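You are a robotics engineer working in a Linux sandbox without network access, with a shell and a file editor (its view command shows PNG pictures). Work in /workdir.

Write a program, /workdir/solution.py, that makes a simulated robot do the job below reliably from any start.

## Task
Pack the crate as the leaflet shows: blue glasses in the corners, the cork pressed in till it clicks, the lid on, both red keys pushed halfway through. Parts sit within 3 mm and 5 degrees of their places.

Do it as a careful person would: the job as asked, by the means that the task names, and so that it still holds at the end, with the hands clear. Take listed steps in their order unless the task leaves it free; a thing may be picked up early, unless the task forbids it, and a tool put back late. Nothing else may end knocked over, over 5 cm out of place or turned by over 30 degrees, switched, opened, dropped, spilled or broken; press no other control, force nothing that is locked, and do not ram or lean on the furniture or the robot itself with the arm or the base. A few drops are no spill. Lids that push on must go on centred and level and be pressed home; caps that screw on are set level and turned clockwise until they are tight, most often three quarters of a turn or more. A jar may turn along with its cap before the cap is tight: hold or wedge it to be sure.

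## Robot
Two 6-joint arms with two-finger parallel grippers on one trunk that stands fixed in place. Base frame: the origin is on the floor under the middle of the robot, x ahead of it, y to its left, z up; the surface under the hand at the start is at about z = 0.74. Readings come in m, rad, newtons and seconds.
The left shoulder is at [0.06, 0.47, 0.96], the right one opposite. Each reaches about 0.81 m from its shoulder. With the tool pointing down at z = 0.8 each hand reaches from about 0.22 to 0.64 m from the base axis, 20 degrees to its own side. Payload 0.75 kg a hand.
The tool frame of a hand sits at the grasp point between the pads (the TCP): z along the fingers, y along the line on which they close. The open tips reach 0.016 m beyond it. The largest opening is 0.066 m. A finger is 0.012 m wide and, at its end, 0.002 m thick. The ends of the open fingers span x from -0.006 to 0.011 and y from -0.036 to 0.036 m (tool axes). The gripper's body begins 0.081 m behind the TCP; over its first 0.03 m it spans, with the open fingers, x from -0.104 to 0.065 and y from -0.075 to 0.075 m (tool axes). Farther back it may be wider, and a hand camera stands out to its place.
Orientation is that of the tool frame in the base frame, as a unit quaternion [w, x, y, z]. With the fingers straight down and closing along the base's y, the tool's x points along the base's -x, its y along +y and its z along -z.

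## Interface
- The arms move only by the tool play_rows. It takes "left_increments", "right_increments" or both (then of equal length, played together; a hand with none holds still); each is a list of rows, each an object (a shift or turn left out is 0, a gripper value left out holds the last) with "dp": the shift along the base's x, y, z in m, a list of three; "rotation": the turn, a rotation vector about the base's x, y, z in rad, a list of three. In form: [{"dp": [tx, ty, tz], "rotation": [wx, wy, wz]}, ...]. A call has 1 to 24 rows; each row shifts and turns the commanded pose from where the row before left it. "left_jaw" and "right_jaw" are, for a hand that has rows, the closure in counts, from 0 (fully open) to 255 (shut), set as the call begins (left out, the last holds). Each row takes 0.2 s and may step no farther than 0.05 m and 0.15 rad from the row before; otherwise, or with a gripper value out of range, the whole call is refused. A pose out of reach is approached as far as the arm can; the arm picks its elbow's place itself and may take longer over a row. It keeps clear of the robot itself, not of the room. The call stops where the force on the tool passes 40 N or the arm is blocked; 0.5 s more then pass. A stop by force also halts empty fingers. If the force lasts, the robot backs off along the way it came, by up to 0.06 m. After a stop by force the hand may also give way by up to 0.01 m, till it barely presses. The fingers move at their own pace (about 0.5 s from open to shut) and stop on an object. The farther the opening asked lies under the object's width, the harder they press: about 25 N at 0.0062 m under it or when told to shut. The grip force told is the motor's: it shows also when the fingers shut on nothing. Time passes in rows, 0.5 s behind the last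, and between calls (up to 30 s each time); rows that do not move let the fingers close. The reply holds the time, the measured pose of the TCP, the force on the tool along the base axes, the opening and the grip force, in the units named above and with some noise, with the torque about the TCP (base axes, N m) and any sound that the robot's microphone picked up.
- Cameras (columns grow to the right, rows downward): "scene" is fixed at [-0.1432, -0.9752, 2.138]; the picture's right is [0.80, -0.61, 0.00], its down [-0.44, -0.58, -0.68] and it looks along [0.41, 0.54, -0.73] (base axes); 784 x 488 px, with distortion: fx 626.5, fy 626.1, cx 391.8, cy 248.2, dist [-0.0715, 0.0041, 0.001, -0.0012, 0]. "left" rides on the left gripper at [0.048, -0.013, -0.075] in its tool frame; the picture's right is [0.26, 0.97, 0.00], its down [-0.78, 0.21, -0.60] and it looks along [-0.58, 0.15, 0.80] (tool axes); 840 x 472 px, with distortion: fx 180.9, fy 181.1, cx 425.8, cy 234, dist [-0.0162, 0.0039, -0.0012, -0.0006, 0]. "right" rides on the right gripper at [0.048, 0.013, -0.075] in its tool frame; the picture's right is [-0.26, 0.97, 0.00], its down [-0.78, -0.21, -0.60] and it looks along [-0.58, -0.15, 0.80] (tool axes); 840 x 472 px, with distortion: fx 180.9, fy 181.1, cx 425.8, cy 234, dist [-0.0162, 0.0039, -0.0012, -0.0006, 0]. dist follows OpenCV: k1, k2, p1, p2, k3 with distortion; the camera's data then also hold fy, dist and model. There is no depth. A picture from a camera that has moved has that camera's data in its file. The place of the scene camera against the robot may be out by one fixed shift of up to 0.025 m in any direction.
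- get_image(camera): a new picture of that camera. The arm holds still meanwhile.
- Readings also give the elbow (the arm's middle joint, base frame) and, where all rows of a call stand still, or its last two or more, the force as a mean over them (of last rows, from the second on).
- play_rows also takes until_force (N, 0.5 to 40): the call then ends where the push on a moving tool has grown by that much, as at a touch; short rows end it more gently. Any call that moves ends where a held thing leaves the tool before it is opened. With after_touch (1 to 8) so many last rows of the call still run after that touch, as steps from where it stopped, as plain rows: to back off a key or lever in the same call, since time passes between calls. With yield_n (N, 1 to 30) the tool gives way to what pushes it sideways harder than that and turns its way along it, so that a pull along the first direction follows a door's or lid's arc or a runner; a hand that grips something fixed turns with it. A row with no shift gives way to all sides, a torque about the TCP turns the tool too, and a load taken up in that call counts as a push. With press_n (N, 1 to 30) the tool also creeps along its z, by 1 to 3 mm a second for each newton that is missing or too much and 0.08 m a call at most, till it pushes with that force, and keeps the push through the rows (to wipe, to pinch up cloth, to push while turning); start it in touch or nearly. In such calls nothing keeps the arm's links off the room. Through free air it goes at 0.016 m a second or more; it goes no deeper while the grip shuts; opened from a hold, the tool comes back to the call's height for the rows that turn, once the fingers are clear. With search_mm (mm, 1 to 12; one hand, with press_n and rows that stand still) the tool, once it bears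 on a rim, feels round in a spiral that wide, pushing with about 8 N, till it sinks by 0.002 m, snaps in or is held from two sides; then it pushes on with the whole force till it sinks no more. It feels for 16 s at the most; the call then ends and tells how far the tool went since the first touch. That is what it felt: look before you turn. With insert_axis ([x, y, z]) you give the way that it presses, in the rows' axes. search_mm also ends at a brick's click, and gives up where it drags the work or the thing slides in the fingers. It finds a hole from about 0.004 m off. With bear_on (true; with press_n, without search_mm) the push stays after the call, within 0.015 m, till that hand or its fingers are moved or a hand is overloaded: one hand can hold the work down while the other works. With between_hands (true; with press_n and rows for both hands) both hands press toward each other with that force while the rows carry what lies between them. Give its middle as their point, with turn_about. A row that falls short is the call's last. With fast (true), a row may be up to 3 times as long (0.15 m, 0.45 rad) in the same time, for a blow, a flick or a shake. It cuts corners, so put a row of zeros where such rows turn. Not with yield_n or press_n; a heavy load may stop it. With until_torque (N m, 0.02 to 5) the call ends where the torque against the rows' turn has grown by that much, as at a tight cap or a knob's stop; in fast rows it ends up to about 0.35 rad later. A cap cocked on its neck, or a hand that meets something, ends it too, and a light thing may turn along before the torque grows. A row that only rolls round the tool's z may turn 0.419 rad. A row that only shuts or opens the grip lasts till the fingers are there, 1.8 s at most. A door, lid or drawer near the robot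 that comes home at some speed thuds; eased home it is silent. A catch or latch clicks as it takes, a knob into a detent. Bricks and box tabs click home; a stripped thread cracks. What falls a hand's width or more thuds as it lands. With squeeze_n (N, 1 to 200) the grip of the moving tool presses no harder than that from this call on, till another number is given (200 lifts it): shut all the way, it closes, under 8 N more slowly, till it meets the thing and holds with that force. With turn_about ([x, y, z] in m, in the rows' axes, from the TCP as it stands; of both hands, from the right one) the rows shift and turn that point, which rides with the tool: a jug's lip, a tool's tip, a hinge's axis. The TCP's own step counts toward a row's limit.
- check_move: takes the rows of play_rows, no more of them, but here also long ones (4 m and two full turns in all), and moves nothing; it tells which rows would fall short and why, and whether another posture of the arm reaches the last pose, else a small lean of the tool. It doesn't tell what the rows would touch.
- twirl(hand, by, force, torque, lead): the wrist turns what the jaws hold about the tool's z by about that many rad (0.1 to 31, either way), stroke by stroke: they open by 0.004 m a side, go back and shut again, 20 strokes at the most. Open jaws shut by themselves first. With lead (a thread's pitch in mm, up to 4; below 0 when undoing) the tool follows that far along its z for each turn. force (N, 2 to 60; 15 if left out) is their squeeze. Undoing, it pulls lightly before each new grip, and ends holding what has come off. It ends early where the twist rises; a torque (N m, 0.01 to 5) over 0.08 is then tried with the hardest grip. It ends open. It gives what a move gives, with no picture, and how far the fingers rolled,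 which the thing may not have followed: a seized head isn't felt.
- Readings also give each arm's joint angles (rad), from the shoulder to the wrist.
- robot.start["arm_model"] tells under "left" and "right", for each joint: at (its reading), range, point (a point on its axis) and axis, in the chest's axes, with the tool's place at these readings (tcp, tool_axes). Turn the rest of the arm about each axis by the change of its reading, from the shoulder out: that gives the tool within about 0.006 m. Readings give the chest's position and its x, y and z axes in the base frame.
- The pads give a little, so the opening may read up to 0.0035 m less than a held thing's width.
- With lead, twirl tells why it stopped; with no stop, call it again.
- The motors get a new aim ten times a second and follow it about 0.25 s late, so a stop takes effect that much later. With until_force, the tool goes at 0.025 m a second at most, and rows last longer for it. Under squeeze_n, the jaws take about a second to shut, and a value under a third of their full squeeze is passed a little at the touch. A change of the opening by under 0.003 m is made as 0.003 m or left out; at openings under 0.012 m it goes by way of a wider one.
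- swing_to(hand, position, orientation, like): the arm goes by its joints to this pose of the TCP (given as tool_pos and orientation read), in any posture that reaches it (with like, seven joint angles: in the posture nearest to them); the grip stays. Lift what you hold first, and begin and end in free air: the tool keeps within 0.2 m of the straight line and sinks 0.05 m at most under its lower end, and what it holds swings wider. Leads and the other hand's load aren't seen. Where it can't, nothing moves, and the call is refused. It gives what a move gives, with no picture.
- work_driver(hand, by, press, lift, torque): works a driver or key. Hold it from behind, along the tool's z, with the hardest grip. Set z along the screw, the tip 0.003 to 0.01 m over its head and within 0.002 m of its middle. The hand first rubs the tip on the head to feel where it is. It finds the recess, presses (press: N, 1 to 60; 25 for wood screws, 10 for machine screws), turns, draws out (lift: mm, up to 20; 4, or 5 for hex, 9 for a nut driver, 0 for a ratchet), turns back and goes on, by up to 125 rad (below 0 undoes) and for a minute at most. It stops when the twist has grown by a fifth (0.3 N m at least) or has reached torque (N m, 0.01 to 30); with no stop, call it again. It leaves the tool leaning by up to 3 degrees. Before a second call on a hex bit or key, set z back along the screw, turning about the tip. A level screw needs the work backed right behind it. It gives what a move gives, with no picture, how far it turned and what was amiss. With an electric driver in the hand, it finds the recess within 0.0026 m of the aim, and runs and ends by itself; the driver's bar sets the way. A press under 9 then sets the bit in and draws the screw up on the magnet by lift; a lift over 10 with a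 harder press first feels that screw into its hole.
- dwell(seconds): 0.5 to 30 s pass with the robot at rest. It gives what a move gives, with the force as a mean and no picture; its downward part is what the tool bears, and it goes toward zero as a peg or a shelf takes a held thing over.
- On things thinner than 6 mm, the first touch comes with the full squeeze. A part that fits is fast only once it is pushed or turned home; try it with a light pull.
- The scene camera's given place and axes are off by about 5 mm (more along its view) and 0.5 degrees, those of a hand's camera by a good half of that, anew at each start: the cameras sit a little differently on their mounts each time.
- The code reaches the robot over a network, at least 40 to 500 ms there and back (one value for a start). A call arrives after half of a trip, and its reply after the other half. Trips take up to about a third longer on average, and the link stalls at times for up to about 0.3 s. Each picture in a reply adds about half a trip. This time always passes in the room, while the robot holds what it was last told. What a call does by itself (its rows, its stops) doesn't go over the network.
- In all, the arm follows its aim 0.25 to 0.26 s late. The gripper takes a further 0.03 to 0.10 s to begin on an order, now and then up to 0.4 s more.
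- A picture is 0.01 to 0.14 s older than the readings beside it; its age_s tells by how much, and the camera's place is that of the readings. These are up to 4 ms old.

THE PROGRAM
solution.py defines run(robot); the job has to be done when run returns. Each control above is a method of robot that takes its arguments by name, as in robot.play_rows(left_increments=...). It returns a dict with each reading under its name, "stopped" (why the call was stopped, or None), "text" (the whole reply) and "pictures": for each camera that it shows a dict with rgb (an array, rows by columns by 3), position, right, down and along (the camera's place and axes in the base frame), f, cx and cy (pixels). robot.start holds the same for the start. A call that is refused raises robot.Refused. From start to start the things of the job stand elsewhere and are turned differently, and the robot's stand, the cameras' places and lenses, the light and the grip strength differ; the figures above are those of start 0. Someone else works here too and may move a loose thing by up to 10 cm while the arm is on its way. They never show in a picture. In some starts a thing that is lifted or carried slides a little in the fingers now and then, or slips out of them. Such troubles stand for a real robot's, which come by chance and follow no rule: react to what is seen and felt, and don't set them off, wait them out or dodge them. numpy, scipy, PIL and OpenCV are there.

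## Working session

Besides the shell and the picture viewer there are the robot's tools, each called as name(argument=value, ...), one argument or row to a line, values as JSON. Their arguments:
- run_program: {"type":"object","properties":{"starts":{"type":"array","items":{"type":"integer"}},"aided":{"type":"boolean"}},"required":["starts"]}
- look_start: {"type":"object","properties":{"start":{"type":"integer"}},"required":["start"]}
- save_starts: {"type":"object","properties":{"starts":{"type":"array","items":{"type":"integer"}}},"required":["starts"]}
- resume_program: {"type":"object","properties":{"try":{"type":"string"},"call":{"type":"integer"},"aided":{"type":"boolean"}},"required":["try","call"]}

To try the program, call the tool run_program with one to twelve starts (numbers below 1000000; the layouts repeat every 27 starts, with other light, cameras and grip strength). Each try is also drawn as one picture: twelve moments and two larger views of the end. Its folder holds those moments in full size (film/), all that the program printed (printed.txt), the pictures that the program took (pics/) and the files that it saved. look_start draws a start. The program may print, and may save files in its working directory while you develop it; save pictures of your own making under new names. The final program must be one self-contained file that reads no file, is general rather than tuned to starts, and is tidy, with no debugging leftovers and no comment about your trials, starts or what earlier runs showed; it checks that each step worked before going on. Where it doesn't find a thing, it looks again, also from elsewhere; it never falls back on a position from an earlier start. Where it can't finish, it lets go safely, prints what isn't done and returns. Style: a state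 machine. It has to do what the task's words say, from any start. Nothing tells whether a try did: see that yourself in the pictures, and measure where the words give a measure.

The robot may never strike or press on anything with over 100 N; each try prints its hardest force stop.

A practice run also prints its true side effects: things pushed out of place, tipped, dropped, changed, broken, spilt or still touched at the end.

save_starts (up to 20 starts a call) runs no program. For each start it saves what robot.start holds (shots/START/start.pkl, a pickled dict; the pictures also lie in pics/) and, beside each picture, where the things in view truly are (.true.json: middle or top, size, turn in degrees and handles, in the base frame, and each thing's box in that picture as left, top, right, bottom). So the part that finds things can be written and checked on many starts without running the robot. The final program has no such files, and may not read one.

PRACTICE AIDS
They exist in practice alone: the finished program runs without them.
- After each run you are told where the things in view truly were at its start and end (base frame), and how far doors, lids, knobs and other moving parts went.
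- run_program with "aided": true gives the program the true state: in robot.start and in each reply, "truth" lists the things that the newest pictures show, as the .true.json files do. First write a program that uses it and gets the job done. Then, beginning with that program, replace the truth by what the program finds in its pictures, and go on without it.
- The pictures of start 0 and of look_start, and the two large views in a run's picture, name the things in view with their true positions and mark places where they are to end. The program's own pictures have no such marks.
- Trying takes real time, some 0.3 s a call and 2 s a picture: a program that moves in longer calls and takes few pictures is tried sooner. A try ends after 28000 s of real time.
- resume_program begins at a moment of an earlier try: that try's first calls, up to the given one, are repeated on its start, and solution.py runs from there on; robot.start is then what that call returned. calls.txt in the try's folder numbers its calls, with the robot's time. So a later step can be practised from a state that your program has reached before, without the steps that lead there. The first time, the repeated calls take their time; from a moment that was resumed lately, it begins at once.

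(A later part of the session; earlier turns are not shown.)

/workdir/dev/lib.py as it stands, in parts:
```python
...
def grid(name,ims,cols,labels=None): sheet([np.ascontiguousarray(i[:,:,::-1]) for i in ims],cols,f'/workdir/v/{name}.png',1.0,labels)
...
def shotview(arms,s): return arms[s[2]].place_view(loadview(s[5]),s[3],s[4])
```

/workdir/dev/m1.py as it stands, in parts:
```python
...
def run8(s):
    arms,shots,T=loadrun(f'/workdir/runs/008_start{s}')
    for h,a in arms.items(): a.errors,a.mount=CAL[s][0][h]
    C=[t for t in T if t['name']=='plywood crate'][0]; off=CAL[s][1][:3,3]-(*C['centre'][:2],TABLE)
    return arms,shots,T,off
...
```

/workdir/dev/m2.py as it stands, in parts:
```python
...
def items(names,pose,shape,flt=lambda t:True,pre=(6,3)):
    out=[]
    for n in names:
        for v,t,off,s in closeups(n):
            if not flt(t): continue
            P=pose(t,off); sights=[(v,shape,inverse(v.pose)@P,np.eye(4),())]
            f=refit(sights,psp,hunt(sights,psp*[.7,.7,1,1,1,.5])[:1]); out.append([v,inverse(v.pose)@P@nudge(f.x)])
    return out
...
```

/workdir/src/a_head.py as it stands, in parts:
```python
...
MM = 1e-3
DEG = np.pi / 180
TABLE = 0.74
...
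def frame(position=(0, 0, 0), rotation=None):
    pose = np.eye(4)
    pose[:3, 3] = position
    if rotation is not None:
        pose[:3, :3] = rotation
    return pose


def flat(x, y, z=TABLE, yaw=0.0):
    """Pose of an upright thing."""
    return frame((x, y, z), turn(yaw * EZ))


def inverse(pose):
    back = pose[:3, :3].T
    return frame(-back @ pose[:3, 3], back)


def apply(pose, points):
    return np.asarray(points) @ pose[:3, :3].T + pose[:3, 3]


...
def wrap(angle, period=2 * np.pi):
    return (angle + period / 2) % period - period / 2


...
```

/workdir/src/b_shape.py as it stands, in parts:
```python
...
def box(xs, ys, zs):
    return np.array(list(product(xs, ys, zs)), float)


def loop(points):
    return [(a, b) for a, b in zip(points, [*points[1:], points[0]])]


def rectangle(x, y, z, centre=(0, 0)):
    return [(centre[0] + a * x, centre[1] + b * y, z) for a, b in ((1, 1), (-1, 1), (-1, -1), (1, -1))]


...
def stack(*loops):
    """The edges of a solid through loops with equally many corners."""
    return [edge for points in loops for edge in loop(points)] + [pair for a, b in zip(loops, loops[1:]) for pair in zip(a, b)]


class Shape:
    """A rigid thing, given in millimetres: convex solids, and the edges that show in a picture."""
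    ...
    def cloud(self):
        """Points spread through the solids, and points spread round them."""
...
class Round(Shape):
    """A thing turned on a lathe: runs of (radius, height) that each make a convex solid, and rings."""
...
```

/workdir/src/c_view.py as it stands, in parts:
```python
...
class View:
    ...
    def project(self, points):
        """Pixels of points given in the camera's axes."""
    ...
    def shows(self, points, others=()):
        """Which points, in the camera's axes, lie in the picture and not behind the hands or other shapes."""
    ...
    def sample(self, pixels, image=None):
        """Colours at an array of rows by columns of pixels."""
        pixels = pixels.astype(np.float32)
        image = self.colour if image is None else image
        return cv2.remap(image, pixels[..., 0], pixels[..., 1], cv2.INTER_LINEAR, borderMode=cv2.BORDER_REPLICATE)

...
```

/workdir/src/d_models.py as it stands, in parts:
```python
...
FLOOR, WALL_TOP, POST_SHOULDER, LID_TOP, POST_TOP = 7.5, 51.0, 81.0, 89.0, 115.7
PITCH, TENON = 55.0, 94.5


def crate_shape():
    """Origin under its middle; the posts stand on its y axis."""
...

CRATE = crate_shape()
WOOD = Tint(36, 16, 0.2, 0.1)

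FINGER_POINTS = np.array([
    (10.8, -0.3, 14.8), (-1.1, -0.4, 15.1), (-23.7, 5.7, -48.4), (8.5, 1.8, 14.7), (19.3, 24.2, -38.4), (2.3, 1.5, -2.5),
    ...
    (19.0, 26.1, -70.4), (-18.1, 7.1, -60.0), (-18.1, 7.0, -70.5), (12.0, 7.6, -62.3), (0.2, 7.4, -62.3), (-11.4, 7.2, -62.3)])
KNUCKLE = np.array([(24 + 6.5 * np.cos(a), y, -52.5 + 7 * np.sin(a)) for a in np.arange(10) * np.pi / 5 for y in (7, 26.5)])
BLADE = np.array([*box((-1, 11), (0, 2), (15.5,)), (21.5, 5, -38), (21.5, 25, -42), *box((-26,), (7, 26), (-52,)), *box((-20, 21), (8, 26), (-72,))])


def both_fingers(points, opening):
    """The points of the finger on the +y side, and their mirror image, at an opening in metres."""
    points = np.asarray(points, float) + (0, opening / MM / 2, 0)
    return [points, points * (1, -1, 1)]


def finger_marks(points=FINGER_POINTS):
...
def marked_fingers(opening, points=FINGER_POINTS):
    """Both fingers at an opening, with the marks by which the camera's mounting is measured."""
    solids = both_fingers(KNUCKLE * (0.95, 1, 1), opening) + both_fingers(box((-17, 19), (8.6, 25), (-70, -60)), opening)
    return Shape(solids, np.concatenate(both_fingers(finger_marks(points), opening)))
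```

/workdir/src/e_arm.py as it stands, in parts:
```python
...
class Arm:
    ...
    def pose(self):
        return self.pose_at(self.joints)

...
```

View /workdir/v/a.png

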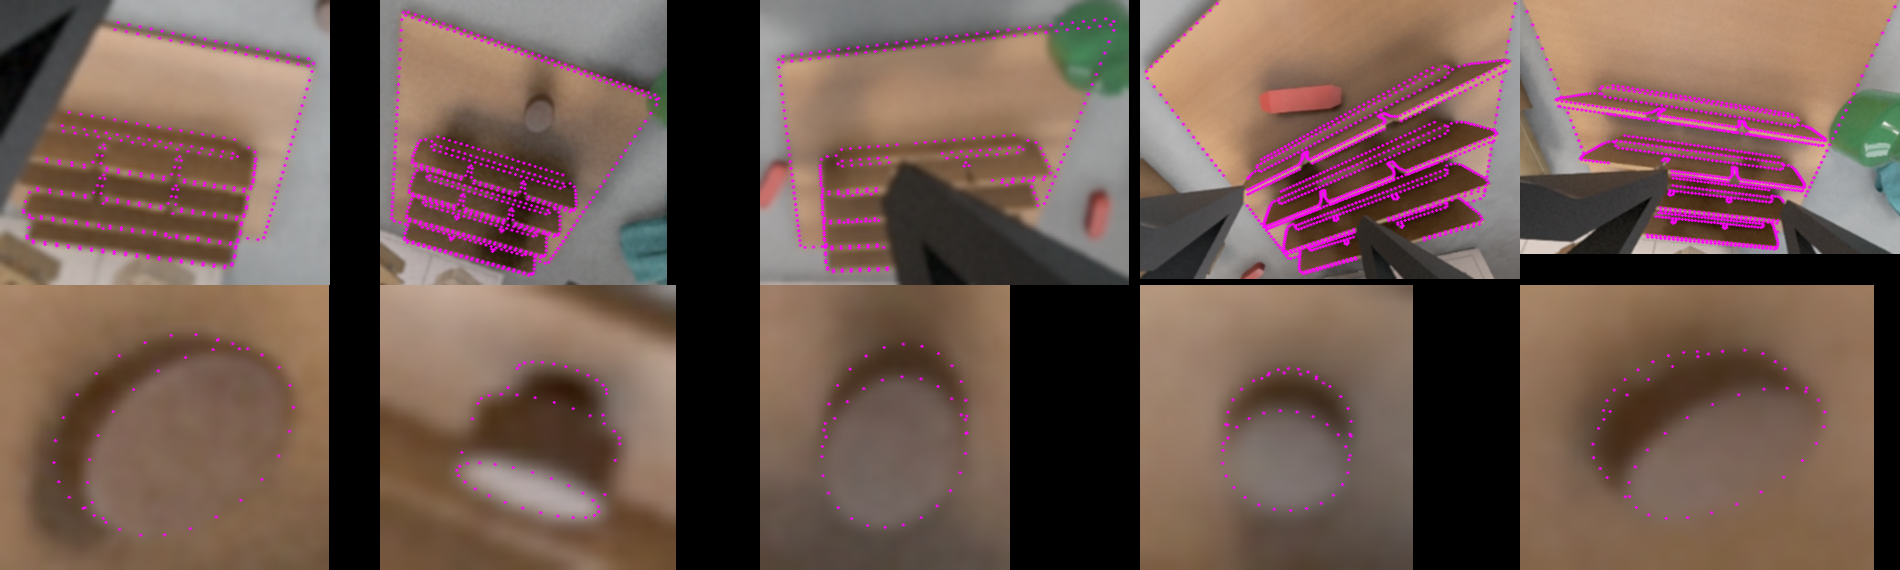

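```bash
cd /workdir; python - <<'E'
p='src/d_models.py'; s=open(p).read()
a=s.index("CRATE = crate_shape()"); b=s.index("FINGER_POINTS = ")
s=s[:a]+'''def divider_shape(slots_up):
    """Origin under its middle; it runs along its y axis."""
    half = [(23.8, 42), (25.7, 35), (25.7, 20.5), (29.3, 20.5), (29.3, 35), (31.2, 42), (81.5, 42), (84, 35), (84, 7), (81.5, 0)]
    profile = [(y, z if slots_up else 42 - z) for y, z in half + [(-y, z) for y, z in half[::-1]]]
    faces = [[(x, y, z) for y, z in profile] for x in (-1.5, 1.5)]
    return Shape([faces[0] + faces[1]], loop(faces[0]) + loop(faces[1]))


def rack_shape():
    """Origin under the middle of its board; the rails run along its y axis."""
    solids, edges = [box((-103.5, 103.5), (-109, 109), (0, BOARD))], stack(rectangle(103.5, 109, 0), rectangle(103.5, 109, BOARD))
    for x, b in product(RACK_SLOTS, (-1, 1)):
        solids.append(box((x + 2.4 * b, x + 8 * b), (-70, 70), (BOARD, RAIL_TOP)))
        edges += loop(rectangle(2.8, 70, RAIL_TOP, (x + 5.2 * b, 0))) + [((x + 8 * b, -70, BOARD), (x + 8 * b, 70, BOARD))]
    return Shape(solids, edges)


def lid_shape():
    """Origin under its middle; the slots lie on its y axis."""
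    edges = stack(rectangle(90.2, 112.2, 0), rectangle(90.2, 112.2, 7.8)) + stack(rectangle(49.8, 8.8, 8), rectangle(49.6, 8.6, 33.6))
    for b in (-1, 1):
        edges += loop(rectangle(15.8, 5.2, 7.8, (0, TENON * b)))
    return Shape([box((-90, 90), (-112, 112), (0, 7.8)), box((-49.6, 49.6), (-8.6, 8.6), (0, 33.6))], edges)


def key_shape():
    """Origin at its middle; it runs along its y axis."""
    loops = [[(a * x, y, b * z) for a, b in ((1, 1), (-1, 1), (-1, -1), (1, -1))]
             for x, y, z in ((4, -27, 6), (6, -20, 8), (6, 20, 8), (4, 27, 6))]
    return Shape([np.concatenate(loops)], stack(*loops))


def joined(parts):
    """One shape of several, each with a pose."""
    return Shape([apply(pose, corners) / MM for shape, pose in parts for corners in shape.corners],
                 np.concatenate([apply(pose, shape.edges) / MM for shape, pose in parts]))


CRATE, RACK, LID, KEY = crate_shape(), rack_shape(), lid_shape(), key_shape()
SLOTS_UP, SLOTS_DOWN = divider_shape(True), divider_shape(False)
FLASK = Round([[(23.3, 0), (23.3, 34.5), (12.4, 46)], [(12.4, 46), (12.4, 57.2)]], [(23.3, 0), (23.3, 34.5), (12.4, 57.2), (9.4, 57.2)])
CORK = Round([[(8, 0), (8.8, 8)], [(12.4, 8), (12.4, 20)]], [(8, 0), (12.4, 8), (12.4, 20)])
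GLASS = Round([[(17.1, 0), (20.7, 70)]], [(20.7, 70), (18.6, 70), (14.5, 7.8), (17.1, 0)], opaque=False)

'''+s[b:]
s=s.replace("PITCH, TENON = 55.0, 94.5","PITCH, TENON = 55.0, 94.5\nBOARD, RAIL_TOP, RACK_SLOTS, TRAY = 8.0, 22.7, -11.6 + 34 * np.arange(4), 4.0")
a=s.index("KNUCKLE = "); b=s.index("def both_fingers")
s=s[:a]+'''KNUCKLE = np.array([(24 + 6.5 * np.cos(a), y, -52.5 + 7 * np.sin(a)) for a in np.arange(10) * np.pi / 5 for y in (7, 26.5)])
BLADE = np.array([*box((-1.5, 11), (0, 2), (15.5,)), (21.5, 5, -38), (21.5, 25, -38), (-26, 6, -50), *box((-32,), (9, 26), (-52,)),
                  *box((-22, 21), (8, 26), (-72,))])
PAD = np.array([5, 0, 12]) * MM
HAND_BODY = Shape([box((-24, 18), (-76, 76), (-98, -70)), box((-42, 31), (-25, 25), (-145, -90)), box((18, 66), (-24, 24), (-94, -71)),
                   [*box((-112, -42), (-23, 23), (-140,)), (-112, 23, -100), (-112, -23, -100), *box((-100, -58), (-23, 23), (-94,))],
                   box((-36, 36), (-36, 36), (-225, -145))])


'''+s[b:]
s=s.replace("KNUCKLE * (0.95, 1, 1)","KNUCKLE * (0.95, 1, 1)")
open(p,'w').write(s)
E
cd dev; cat > m5.py <<'E'
from m1 import *
SH={'red lid key':KEY,'green flask':FLASK,'blue cordial glass':GLASS,'orange cordial glass':GLASS,'crate lid':LID,'plywood crate':CRATE,'card divider':SLOTS_UP,'cork stopper':CORK}
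def tpose(t,off):
    z=t['centre'][2] if t['name']=='red lid key' else t['foot_top_z'][0]
    return flat(*(t['centre']+off)[:2],z,(t['yaw']+90)*DEG)
def rackpose(T,off):
    t=min([t for t in T if t['name']=='card divider'],key=lambda t:t['centre'][0])
    return flat(*(t['centre']+off)[:2],TABLE,(t['yaw']+90)*DEG)@frame((-RACK_SLOTS[0]*MM,0,0))
if __name__=='__main__':
    st={}; ims=[]
    for s in (6,16,10,3,7,17):
        arms,shots,T,off=run8(s); things=[(t['name'],SH[t['name']],tpose(t,off)) for t in T]+[('rack',RACK,rackpose(T,off))]
        if s==16: things.append(('cork',CORK,frame(np.array([.473,.374,.748])+off)))
        for k,x in enumerate(shots[:16]):
            v=shotview(arms,x); hsv=cv2.cvtColor(v.colour,cv2.COLOR_RGB2HSV); B=inverse(v.pose)
            if s in (16,3) and x[0]=='survey': ims.append((v.colour.clip(0,1)**.8*255).astype(np.uint8)[:300,100:740])
            for n,S,P in things:
                pts=apply(B@P,S.cloud[0]*.8+S.middle*.2); pts=pts[v.shows(pts,[(S2,B@P2) for n2,S2,P2 in things if P2 is not P and n2!='rack'])]
                if len(pts): st.setdefault(n,[]).append(v.sample(v.project(pts)[None],hsv)[0])
    for n,L in st.items():
        A=np.concatenate(L); A[:,0]=wrap(A[:,0]-60,360)+60 if 'blue' not in n else A[:,0]; print(n,len(A),*[np.percentile(A[:,k],[3,15,50,85,97]) for k in range(3)])
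    grid('a',ims,3)
E
python m5.py
```

```text
card divider 11680 [24.06 25.15 26.34 27.76 29.51] [0.45 0.52 0.58 0.64 0.71] [0.15 0.21 0.27 0.36 0.47]
green flask 2967 [111.44 125.54 132.11 135.82 143.7 ] [0.28 0.44 0.54 0.59 0.64] [0.24 0.26 0.31 0.38 0.52]
red lid key 6162 [ 0.8   2.1   3.55  5.19 15.59] [0.41 0.51 0.63 0.72 0.77] [0.22 0.31 0.53 0.69 0.75]
rack 1337 [23.26 24.75 26.12 27.6  29.01] [0.38 0.47 0.55 0.67 0.76] [0.15 0.22 0.35 0.58 0.65]
plywood crate 5462 [27.23 30.54 32.88 34.88 37.01] [0.28 0.34 0.43 0.57 0.64] [0.23 0.36 0.55 0.75 0.87]
crate lid 3600 [23.35 26.08 31.11 33.88 35.45] [0.37 0.42 0.48 0.56 0.67] [0.26 0.36 0.54 0.66 0.74]
blue cordial glass 9917 [217.84 225.66 230.19 232.83 240.44] [0.31 0.5  0.6  0.69 0.77] [0.3  0.36 0.43 0.55 0.67]
orange cordial glass 8184 [14.4  15.79 17.92 23.97 34.25] [0.45 0.63 0.74 0.84 0.88] [0.38 0.45 0.55 0.68 0.84]
cork 399 [14.36 16.91 20.45 23.72 26.6 ] [0.18 0.29 0.42 0.61 0.72] [0.17 0.2  0.31 0.37 0.38]
cork stopper 680 [ 17.82  19.67  21.76  27.13 208.51] [0.03 0.18 0.37 0.47 0.51] [0.13 0.18 0.27 0.41 0.56]
```

View /workdir/v/a.png

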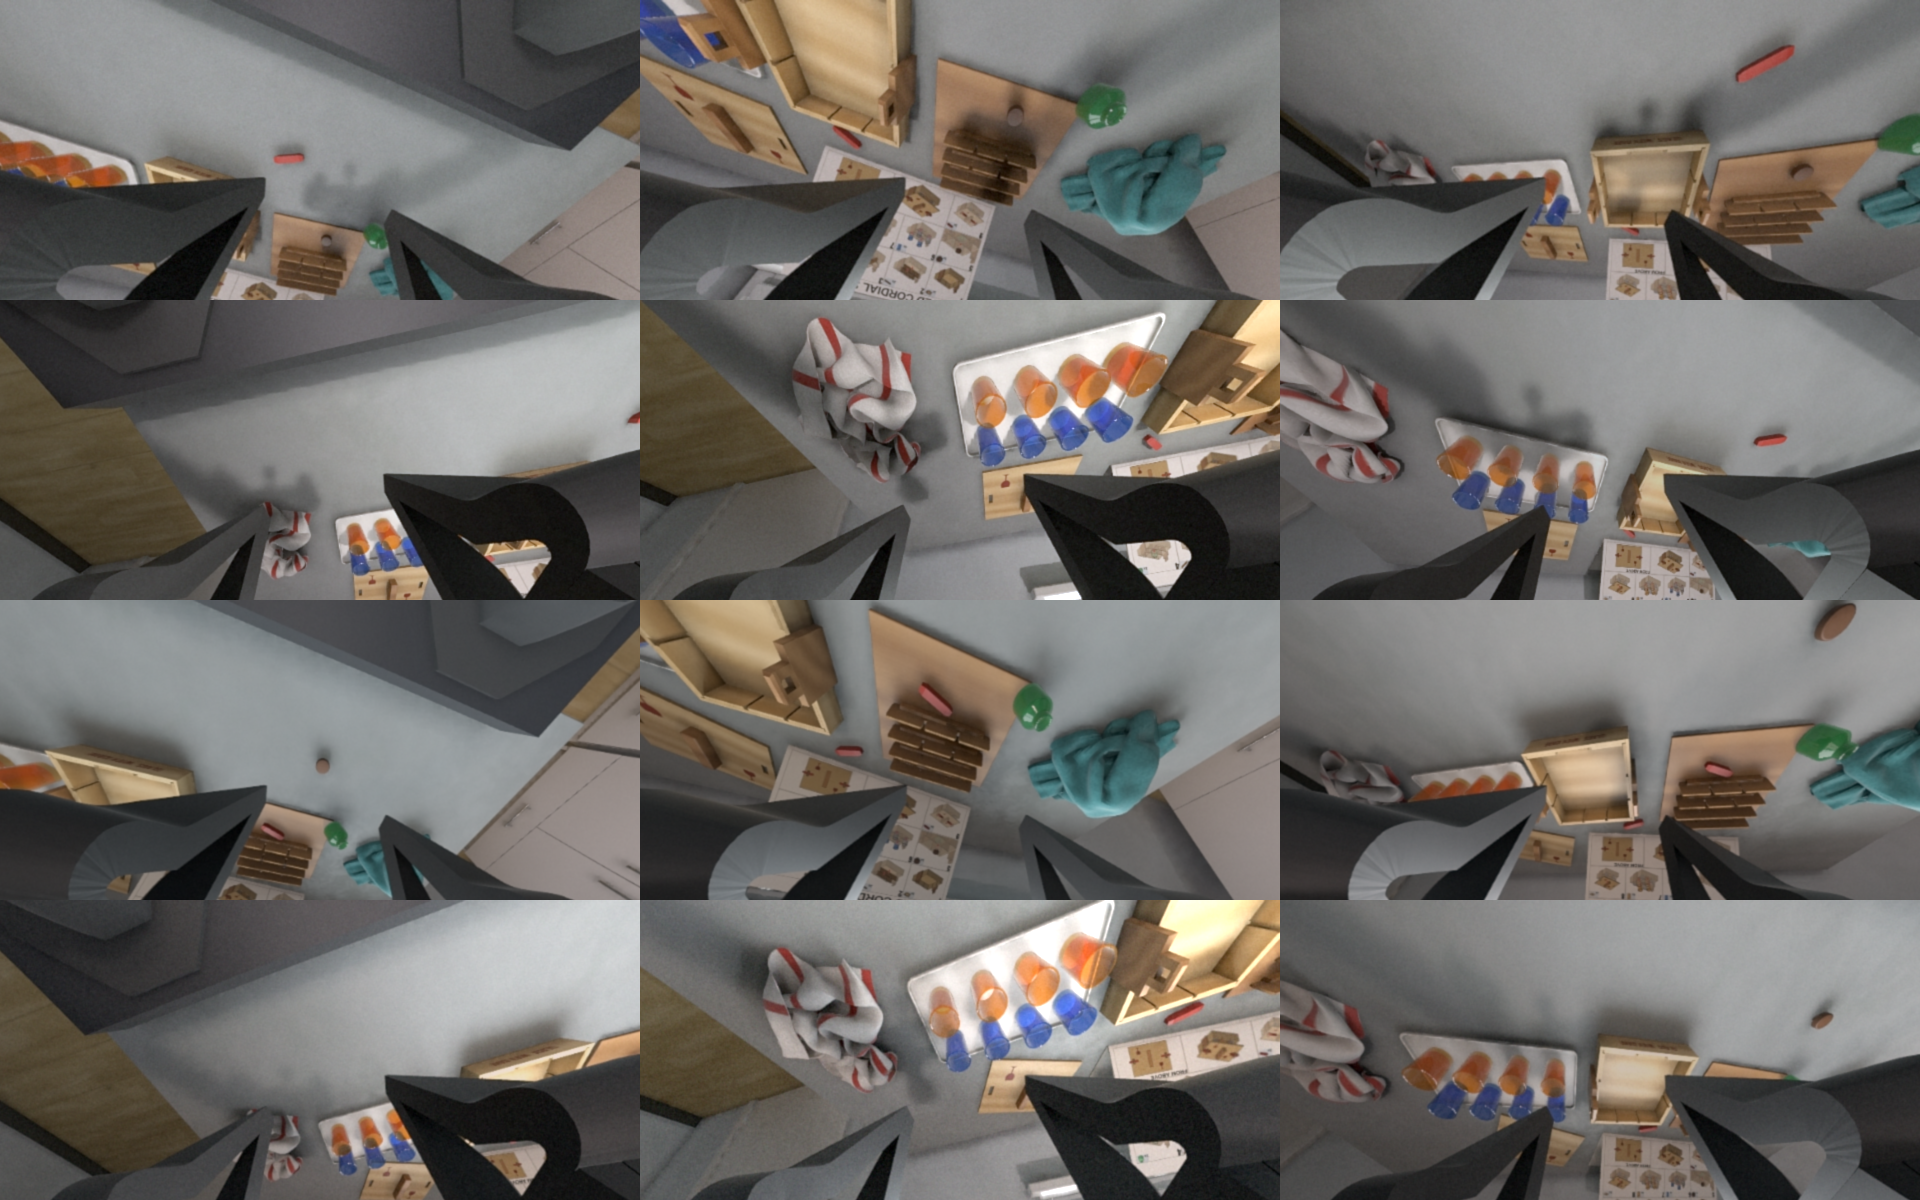

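```bash
cd /workdir && ls && ls src dev runs && wc -l src/*.py
```

```text
build.py
dev
pics
runs
shots
solution.py
src
start0
v
dev:
__pycache__
cal8.pkl
lib.py
m1.py
m2.py
m3.py
m4.py
m5.py
poses1.pkl
poses2.pkl
sheet.py
spy.py
t1.py
t10.py
t11.py
t12.py
t13.py
t14.py
t15.py
t16.py
t17.py
t18.py
t2.py
t3.py
t4.py
t5.py
t6.py
t7.py
t8.py
t9.py
util.py
x0.py
x1.py

runs:
002_start1
004_start6
005_start6
006_start1
006_start13
006_start6
007_start11
007_start15
008_start10
008_start16
008_start17
008_start3
008_start6
008_start7

src:
a_head.py
b_shape.py
c_view.py
d_models.py
e_arm.py
f_calib.py
   94 src/a_head.py
  101 src/b_shape.py
  259 src/c_view.py
  110 src/d_models.py
  196 src/e_arm.py
   71 src/f_calib.py
  831 total
```

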